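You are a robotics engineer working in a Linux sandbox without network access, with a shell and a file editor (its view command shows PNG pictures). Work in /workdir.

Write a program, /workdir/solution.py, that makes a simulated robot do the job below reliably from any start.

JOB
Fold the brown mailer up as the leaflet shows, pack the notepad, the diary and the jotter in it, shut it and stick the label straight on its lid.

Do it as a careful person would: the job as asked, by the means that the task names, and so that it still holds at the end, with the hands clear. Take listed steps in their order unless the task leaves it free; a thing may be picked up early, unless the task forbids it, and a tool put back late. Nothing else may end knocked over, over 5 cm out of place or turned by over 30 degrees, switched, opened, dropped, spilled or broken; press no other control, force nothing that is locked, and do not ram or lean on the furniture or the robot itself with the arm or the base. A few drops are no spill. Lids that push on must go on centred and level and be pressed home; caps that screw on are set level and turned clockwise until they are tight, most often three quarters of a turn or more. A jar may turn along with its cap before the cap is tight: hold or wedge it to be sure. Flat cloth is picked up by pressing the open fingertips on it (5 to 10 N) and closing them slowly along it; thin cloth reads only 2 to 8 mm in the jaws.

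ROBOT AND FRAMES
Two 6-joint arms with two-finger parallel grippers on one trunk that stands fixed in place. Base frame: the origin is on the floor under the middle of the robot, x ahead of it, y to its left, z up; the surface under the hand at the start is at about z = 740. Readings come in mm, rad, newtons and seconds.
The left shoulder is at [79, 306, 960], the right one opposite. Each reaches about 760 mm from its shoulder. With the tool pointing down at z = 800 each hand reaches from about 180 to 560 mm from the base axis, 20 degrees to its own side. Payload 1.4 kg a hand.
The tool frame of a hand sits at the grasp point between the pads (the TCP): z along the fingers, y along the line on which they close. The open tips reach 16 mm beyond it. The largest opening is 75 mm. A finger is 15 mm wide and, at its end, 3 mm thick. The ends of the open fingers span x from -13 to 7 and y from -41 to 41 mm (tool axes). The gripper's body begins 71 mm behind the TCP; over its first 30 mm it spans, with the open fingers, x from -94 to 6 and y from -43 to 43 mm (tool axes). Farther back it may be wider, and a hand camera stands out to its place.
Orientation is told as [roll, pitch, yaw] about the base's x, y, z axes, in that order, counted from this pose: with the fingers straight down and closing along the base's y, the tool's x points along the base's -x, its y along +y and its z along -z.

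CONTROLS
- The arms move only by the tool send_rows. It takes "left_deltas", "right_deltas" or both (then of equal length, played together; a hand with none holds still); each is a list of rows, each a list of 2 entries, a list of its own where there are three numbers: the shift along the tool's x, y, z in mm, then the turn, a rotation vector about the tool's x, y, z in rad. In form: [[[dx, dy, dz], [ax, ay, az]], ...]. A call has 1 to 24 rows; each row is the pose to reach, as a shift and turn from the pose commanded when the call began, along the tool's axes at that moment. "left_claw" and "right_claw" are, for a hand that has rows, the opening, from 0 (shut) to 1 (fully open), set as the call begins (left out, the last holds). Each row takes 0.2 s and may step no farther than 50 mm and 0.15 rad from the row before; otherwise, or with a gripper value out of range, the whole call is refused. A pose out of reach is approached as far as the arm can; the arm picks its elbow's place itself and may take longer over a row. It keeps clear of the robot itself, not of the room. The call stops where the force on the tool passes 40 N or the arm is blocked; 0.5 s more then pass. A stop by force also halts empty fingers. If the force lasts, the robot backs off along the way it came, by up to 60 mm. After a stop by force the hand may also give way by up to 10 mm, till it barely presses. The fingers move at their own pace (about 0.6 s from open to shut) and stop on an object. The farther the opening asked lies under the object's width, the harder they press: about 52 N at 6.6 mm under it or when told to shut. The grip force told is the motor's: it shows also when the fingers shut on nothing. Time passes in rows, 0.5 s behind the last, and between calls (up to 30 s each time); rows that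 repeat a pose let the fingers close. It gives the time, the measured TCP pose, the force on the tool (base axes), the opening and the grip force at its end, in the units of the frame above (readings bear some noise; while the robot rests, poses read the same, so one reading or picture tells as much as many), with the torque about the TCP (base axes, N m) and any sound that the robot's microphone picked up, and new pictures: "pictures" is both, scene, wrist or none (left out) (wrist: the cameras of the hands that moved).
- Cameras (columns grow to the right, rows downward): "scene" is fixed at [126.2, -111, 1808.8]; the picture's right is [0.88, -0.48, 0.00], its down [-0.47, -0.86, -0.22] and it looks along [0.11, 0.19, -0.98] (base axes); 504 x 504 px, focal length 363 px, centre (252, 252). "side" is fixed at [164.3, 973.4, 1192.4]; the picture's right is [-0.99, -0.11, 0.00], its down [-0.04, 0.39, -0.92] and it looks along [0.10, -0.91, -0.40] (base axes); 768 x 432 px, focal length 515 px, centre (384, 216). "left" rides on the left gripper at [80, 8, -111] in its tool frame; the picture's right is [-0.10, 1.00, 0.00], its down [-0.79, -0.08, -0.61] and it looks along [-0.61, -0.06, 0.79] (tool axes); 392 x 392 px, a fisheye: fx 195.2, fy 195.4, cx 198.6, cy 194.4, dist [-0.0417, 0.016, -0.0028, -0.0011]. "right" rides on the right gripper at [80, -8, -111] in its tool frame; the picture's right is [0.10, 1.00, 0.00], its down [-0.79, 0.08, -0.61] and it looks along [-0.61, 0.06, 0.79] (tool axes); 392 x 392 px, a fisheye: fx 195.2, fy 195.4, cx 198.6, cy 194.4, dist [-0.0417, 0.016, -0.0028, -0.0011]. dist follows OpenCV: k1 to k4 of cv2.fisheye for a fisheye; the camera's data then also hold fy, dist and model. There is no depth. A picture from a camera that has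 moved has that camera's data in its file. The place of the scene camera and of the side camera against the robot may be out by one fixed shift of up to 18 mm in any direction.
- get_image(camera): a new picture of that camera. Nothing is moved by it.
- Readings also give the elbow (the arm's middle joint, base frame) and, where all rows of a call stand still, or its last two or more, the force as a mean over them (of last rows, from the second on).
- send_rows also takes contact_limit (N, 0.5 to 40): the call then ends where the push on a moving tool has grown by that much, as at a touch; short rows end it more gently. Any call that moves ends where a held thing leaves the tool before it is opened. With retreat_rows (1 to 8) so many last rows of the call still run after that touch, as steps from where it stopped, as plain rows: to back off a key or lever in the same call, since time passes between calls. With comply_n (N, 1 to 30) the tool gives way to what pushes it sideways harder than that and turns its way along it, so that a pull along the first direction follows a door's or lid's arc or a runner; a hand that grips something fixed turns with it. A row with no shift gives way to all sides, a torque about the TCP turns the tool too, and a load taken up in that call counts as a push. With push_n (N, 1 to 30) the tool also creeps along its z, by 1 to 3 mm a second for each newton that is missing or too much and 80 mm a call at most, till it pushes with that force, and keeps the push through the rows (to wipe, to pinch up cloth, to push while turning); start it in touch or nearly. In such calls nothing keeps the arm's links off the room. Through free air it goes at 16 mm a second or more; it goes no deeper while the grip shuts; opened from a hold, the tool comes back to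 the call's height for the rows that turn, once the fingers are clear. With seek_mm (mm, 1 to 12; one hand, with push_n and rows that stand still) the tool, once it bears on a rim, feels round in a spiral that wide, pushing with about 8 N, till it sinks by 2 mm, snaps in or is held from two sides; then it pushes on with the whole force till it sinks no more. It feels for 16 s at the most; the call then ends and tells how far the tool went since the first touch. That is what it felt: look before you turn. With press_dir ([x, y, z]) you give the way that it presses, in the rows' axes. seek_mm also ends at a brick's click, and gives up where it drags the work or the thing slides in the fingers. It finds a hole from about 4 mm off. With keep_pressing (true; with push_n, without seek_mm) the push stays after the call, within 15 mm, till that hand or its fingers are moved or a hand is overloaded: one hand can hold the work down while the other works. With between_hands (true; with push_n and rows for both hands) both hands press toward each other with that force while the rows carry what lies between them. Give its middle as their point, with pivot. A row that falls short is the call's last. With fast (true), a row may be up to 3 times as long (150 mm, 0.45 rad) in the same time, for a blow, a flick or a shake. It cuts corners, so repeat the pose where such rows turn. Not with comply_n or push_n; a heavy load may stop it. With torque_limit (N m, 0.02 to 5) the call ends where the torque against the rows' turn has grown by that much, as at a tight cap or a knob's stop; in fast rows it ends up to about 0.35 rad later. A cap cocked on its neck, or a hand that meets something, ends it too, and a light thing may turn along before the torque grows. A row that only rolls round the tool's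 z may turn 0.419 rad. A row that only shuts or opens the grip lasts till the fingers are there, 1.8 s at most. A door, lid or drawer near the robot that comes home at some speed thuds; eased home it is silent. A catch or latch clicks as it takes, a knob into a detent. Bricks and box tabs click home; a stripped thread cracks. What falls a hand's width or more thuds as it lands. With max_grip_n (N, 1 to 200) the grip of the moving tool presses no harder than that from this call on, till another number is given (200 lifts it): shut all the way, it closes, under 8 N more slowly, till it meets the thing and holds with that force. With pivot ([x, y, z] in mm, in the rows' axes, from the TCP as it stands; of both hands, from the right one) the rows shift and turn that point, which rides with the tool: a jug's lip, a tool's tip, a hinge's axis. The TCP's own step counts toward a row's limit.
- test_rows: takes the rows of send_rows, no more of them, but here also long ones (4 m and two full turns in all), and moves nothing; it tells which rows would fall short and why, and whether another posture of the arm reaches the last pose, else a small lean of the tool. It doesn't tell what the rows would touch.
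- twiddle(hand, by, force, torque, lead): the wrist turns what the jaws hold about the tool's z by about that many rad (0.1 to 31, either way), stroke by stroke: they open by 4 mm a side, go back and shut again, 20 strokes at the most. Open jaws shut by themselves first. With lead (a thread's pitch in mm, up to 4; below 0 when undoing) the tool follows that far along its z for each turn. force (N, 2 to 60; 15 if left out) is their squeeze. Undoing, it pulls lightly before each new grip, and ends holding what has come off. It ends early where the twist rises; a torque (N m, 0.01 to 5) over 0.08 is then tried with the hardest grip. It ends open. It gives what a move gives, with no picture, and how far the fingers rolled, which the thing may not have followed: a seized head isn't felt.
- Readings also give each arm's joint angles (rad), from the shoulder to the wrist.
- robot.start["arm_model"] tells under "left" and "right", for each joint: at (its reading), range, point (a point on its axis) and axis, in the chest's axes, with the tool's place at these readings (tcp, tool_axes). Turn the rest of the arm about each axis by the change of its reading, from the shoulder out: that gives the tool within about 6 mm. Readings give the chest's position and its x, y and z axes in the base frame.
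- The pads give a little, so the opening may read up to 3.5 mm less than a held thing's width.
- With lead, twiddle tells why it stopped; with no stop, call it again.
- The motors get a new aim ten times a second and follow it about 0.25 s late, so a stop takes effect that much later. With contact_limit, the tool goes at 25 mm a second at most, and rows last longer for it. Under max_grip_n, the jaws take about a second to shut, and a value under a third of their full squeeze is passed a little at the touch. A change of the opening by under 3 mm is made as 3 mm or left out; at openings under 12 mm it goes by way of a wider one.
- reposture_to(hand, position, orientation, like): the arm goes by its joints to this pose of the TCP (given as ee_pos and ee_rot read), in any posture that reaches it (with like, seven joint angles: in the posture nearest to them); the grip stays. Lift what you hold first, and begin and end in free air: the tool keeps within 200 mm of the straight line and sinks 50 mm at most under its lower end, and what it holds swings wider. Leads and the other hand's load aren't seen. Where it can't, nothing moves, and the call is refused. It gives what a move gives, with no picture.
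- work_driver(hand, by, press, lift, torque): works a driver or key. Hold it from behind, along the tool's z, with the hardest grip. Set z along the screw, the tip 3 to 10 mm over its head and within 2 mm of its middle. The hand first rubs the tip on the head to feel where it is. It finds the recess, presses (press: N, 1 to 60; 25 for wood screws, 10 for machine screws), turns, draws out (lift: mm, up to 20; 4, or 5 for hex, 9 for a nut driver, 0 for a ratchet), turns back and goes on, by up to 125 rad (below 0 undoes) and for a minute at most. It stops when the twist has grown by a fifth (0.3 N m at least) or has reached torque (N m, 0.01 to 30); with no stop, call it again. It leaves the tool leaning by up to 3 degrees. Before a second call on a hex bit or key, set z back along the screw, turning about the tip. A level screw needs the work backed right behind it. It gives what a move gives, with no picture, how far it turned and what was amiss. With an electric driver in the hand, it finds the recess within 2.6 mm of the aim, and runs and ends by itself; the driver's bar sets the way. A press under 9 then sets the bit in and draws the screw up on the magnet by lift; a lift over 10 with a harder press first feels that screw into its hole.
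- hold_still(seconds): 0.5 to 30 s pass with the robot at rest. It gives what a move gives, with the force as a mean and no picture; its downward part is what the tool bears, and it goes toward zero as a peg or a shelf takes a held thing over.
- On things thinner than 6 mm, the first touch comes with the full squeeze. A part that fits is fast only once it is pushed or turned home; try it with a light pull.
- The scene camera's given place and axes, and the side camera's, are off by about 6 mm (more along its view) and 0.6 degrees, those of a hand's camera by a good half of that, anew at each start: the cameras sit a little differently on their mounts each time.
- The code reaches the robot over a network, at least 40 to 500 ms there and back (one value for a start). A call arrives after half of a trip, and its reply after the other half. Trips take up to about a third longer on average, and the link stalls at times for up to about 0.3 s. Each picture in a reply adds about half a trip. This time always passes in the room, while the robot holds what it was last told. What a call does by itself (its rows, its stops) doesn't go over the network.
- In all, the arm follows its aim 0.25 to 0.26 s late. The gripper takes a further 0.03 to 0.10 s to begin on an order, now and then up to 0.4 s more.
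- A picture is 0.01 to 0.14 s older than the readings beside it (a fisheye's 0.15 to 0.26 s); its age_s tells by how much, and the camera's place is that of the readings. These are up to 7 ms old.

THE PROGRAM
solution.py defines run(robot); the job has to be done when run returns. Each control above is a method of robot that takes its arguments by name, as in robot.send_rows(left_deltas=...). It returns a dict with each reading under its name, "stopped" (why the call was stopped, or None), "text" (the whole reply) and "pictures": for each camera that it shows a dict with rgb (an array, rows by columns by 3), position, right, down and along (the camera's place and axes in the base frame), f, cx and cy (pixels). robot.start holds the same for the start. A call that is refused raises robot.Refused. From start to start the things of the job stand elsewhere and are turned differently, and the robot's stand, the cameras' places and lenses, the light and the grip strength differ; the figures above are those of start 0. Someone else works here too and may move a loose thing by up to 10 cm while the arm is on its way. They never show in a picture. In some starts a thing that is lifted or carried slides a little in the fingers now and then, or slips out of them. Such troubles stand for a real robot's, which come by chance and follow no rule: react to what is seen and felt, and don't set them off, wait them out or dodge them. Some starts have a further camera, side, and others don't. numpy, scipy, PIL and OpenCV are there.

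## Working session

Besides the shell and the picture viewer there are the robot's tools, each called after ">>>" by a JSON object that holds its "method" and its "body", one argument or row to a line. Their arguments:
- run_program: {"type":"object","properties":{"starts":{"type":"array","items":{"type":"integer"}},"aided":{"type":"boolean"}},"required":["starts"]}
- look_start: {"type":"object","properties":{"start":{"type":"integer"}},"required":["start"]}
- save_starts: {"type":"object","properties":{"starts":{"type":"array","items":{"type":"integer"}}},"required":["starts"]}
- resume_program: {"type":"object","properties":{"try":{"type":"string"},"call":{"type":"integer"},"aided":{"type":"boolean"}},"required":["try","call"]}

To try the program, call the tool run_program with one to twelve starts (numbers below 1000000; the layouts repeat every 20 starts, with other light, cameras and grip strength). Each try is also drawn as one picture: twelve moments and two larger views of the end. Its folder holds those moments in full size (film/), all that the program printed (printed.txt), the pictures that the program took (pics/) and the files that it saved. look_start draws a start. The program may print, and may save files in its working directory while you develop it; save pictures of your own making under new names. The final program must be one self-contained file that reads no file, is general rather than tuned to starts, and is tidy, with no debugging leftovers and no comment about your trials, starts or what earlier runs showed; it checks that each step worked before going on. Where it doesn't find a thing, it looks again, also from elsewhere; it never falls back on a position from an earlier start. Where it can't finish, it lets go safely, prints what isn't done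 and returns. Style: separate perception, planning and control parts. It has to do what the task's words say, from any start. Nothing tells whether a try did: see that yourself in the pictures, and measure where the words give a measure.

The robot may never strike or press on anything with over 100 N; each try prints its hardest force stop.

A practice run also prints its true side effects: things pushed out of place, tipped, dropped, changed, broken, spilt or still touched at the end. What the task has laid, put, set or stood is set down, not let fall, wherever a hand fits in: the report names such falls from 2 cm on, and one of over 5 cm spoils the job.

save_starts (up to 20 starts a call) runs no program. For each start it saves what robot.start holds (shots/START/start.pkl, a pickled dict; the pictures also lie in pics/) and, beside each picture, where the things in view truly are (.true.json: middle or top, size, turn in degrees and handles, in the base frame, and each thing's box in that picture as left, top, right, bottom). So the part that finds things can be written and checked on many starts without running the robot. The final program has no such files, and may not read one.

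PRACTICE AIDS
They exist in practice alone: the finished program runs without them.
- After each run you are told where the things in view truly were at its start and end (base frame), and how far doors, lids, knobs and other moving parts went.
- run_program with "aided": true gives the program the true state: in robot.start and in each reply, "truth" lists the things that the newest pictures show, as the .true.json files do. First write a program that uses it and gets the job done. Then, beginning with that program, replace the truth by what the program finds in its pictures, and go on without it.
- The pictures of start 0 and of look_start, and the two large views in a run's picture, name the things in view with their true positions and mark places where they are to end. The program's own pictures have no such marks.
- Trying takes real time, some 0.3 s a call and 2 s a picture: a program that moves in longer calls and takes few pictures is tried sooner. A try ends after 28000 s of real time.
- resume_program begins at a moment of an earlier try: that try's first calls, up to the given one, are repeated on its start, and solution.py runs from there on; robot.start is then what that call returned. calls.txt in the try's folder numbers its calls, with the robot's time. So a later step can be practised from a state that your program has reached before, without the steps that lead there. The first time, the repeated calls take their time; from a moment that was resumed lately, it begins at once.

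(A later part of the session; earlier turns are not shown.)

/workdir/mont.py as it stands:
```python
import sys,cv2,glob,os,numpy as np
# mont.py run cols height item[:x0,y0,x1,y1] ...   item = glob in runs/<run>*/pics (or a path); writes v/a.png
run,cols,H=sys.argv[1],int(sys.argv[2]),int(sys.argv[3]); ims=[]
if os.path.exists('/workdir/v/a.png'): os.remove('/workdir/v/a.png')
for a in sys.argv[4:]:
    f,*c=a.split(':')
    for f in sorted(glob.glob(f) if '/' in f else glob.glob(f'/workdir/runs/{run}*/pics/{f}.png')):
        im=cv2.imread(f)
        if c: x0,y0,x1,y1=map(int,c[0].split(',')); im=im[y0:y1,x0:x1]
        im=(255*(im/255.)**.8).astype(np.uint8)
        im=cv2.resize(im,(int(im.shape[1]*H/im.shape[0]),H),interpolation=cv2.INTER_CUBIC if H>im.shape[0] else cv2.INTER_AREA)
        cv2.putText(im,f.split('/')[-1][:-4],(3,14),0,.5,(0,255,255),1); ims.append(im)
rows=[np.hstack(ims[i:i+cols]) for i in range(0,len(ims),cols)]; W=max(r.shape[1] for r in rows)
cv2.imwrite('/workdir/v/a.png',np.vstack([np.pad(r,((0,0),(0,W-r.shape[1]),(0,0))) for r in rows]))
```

>>> {"method": "resume_program", "body": {
  "try": "runs/092_start15",
  "call": 264,
  "aided": true
}}

```text
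start 15: the program ran to its end; ended at 452 s after 22 calls; force stops 0; side effects: none; picture: runs/093_start15/film.png
truly, at the start (base frame, mm): brown mailer middle [322.0, -11.0, 741.0], turned -82.0 degrees; notepad middle [342.0, 322.0, 748.0], turned -13.0 degrees; brown mailer inside top [326.0, -10.0, 743.0], turned -82.0 degrees; diary middle [472.0, 390.0, 748.0], turned 6.0 degrees; jotter middle [472.0, 270.0, 748.0], turned -127.0 degrees; label middle [506.0, -268.0, 815.0], turned -88.0 degrees; brown mailer front wall middle [235.0, -23.0, 741.0], turned to 0.0 degrees (shut 90.0, open 0.0); brown mailer left inner wall middle [295.0, 189.0, 741.0], turned to 0.0 degrees (shut 90.0, open 0.0); brown mailer right front ear middle [254.0, -153.0, 741.0], turned to -0.0 degrees (shut 90.0, open 0.0); brown mailer right outer wall middle [341.0, -147.0, 741.0], turned to 0.0 degrees (shut 90.0, open 0.0); brown mailer left wall top middle [299.0, 157.0, 741.0], turned to 0.0 degrees (shut 90.0, open 0.0); brown mailer left back ear middle [390.0, 131.0, 741.0], turned to 0.0 degrees (shut 90.0, open 0.0); brown mailer left front ear middle [219.0, 107.0, 741.0], turned to -0.0 degrees (shut 90.0, open 0.0); brown mailer back wall middle [410.0, 1.0, 741.0], turned to -0.0 degrees (shut 90.0, open 0.0); brown mailer left outer wall middle [304.0, 125.0, 741.0], turned to 0.0 degrees (shut 90.0, open 0.0); brown mailer right wall top middle [345.0, -179.0, 741.0], turned to 0.0 degrees (shut 90.0, open 0.0)
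truly, at the end (base frame, mm): brown mailer middle [407.0, -4.0, 741.0], turned -83.0 degrees; notepad middle [335.0, 333.0, 748.0], turned -8.0 degrees; brown mailer inside top [411.0, -3.0, 743.0], turned -83.0 degrees; diary middle [472.0, 390.0, 748.0], turned 6.0 degrees; jotter middle [513.0, 286.0, 748.0], turned -119.0 degrees; label middle [510.0, -257.0, 815.0], turned -104.0 degrees; brown mailer tuck flap middle [394.0, -6.0, 894.0], turned to 86.7 degrees (shut 90.0, open 0.0); brown mailer lid middle [441.0, 0.0, 852.0], turned to 23.9 degrees (shut 90.0, open 0.0); brown mailer front wall middle [349.0, -11.0, 770.0], turned to 89.5 degrees (shut 90.0, open 0.0); brown mailer right lid wing middle [433.0, -94.0, 844.0], turned to 103.2 degrees (shut 90.0, open 0.0); brown mailer left lid wing middle [411.0, 90.0, 844.0], turned to 101.9 degrees (shut 90.0, open 0.0); brown mailer right wall top middle [420.0, -108.0, 800.0], turned to 83.1 degrees (shut 90.0, open 0.0); brown mailer left wall top middle [395.0, 101.0, 800.0], turned to 86.0 degrees (shut 90.0, open 0.0); brown mailer left inner wall middle [395.0, 97.0, 771.0], turned to 93.3 degrees (shut 90.0, open 0.0); brown mailer right front ear middle [387.0, -112.0, 769.0], turned to 89.5 degrees (shut 90.0, open 0.0); brown mailer left outer wall middle [395.0, 104.0, 771.0], turned to 89.5 degrees (shut 90.0, open 0.0)
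truly, parts that move: brown mailer front wall turns from 90 (shut) to 0 (open) degrees: 0 at the start, 0 to 89.5 on the way, 89.5 at the end; brown mailer left inner wall turns from 90 (shut) to 0 (open) degrees: 0 at the start, 0 to 97.7 on the way, 93.3 at the end; brown mailer right front ear turns from 90 (shut) to 0 (open) degrees: -0 at the start, -0 to 89.5 on the way, 89.5 at the end; brown mailer right outer wall turns from 90 (shut) to 0 (open) degrees: 0 at the start, 0 to 89.6 on the way, 89.6 at the end; brown mailer left wall top turns from 90 (shut) to 0 (open) degrees: 0 at the start, 0 to 86.9 on the way, 86 at the end; brown mailer left back ear turns from 90 (shut) to 0 (open) degrees: 0 at the start, 0 to 90 on the way, 90 at the end; brown mailer left front ear turns from 90 (shut) to 0 (open) degrees: -0 at the start, -0 to -0 on the way, -0 at the end; brown mailer back wall turns from 90 (shut) to 0 (open) degrees: -0 at the start, -0 to 91.3 on the way, 91 at the end
```

```bash
cd /workdir; ./lg 093; python3 mont.py 093 4 300 'p*_side:180,30,600,400'
```

```text
resumed at 264 off 0.2
 [267] half l [ 13.3 100.8  60.5] e[ 0.2  0.3 -4.3] r1 F[ 4.   0.1 12.7] w0 | r [ -7.6  43.5 107.5] e[10.3 -1.5 -2.5] r2 F[5.2 2.3 1.8] w0
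  TRUE[268] half [353.6  -2.3   0.6] ypr [-0.8 -0.1  0. ] back=91 front=90 Lw=102 lid=56 Rw=103 tuck=87 | ~Lbe=90
  TRUE[274] loc [353.6  -2.4   0.5] ypr [-0.7 -0.1 -0. ] back=91 front=90 Lw=102 lid=28 Rw=103 tuck=87 | ~Lbe=90
CK set 274
 [275] ready l [-86.2  36.3  70. ] e[-1.2  1.3 -2. ] r0 F[-0.9  4.4  1.7] w0 | r [ -0.8 -19.7 183.9] e[-0.8  0.3 -1.1] r0 F[3.5 2.4 0.2] w0
  TRUE[276] ready [353.6  -2.4   0.4] ypr [-0.7 -0.1  0. ] front=90 Lw=102 lid=28 Rw=103 tuck=87 | ~back=91
 [277] in l [-45.5  37.2  73.9] e[4.5 2.2 1.9] r1 F[ 1.4 -1.  -4.8] w0 | r [-12.5 -33.4  61.5] e[-12.5 -13.4 -18.5] r4 F[-1.4 -2.2  2. ] w0
  TRUE[278] in [402.3  -2.2   0.4] ypr [ 5.2 -0.   0. ] front=90 Lw=102 lid=32 Rw=103 tuck=96 | ~back=91
 [279] shut l [-85.1  35.6  87.6] e[-0.1  0.6  0.6] r0 F[ 2.7 -2.1 -2.5] w0 | r [-44.  -59.6  16.8] e[-34.  -39.6 -45.2] r12 F[1.5 0.  2. ] w0
  TRUE[280] shut [405.1  -3.6   0.2] ypr [ 5.8 -0.  -0.1] front=90 Lw=102 Rw=103 tuck=88 | ~back=91 lid=27
  TRUE[283] loc [407.5  -3.8   0.4] ypr [ 6.8 -0.1  0. ] front=90 Lw=102 lid=24 Rw=103 tuck=87 | ~back=91
CK shut 283
  TRUE[286] loc [407.5  -3.8   0.4] ypr [ 6.8 -0.1  0. ] front=90 Lw=102 lid=24 Rw=103 tuck=87 | ~back=91
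```

View /workdir/v/a.png

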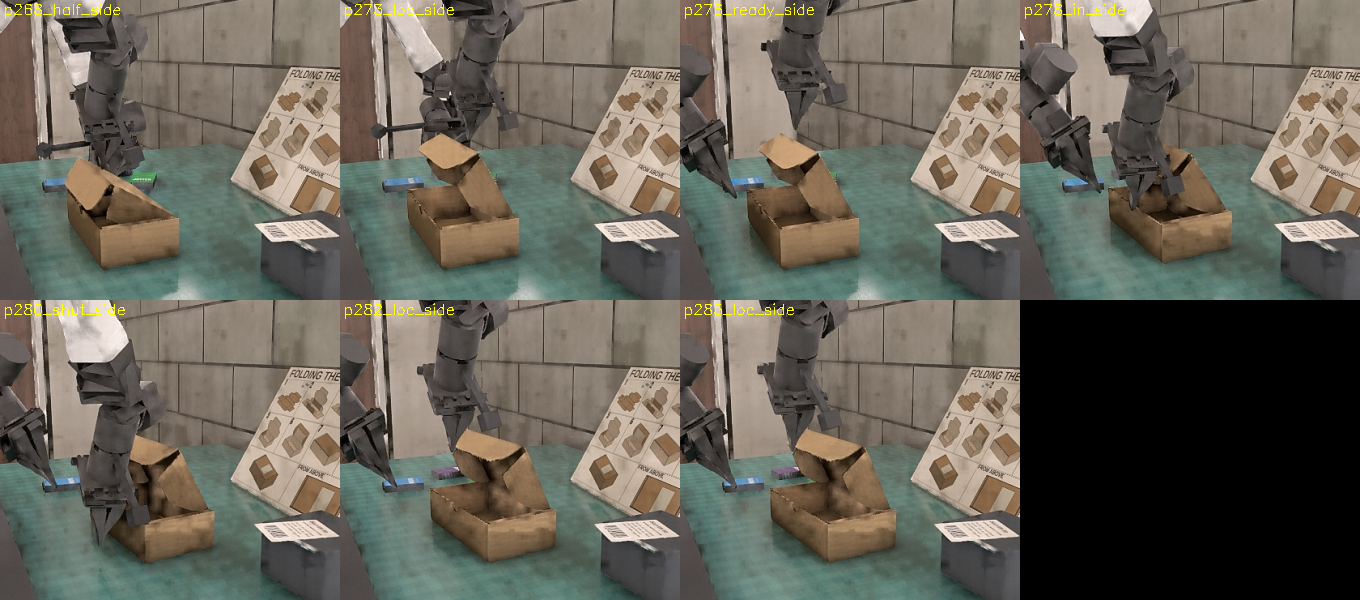

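```bash
cd /workdir; wc -l src/*.py harness.py; cat solution.py
```

```text
  169 src/a_geometry.py
  122 src/b_arm.py
  179 src/c_vision.py
   96 src/d_scene.py
  154 src/e_control.py
  506 src/g_job.py
  103 harness.py
 1329 total
import sys
sys.path.insert(0,'/workdir')
from harness import *
@guard
def run(robot):
    job,rec=setup(robot,('092',264)); rig=job.rig
    A=job.aim; here=job.here; L,R='left','right'; hand,holder=R,L; self=job
    rig.move({hand: [self.aim(hand, (50, 170, 210), (-90, 0, 50)), self.by(hand, self.on_top(hand, 0, gap=25), (0, 140, 60))]},claws={hand: 0})
    rig.move({hand: self.on_top(hand, 0, gap=25)}, speed=120)
    rig.move(self.braced(hand, [self.on_top(hand, *step) for step in ((0, 0, 14), (3, 200, 12), (15, 300, 6, 0.3), (30, 300, 3, 0.5), (58, 300, 2, 0.7))]), speed=80, rest=1)
    self.note("half")
    rig.move(self.braced(hand, [self.on_top(hand, 40, 100), self.on_top(hand, 25, gap=25)]))
    self.let_go(holder, 0, 60); job.locate(); ck(job,'set')
    job.tuck_in(R); job.locate(); ck(job,'shut'); rec.hold_still(seconds=10); job.locate()
```

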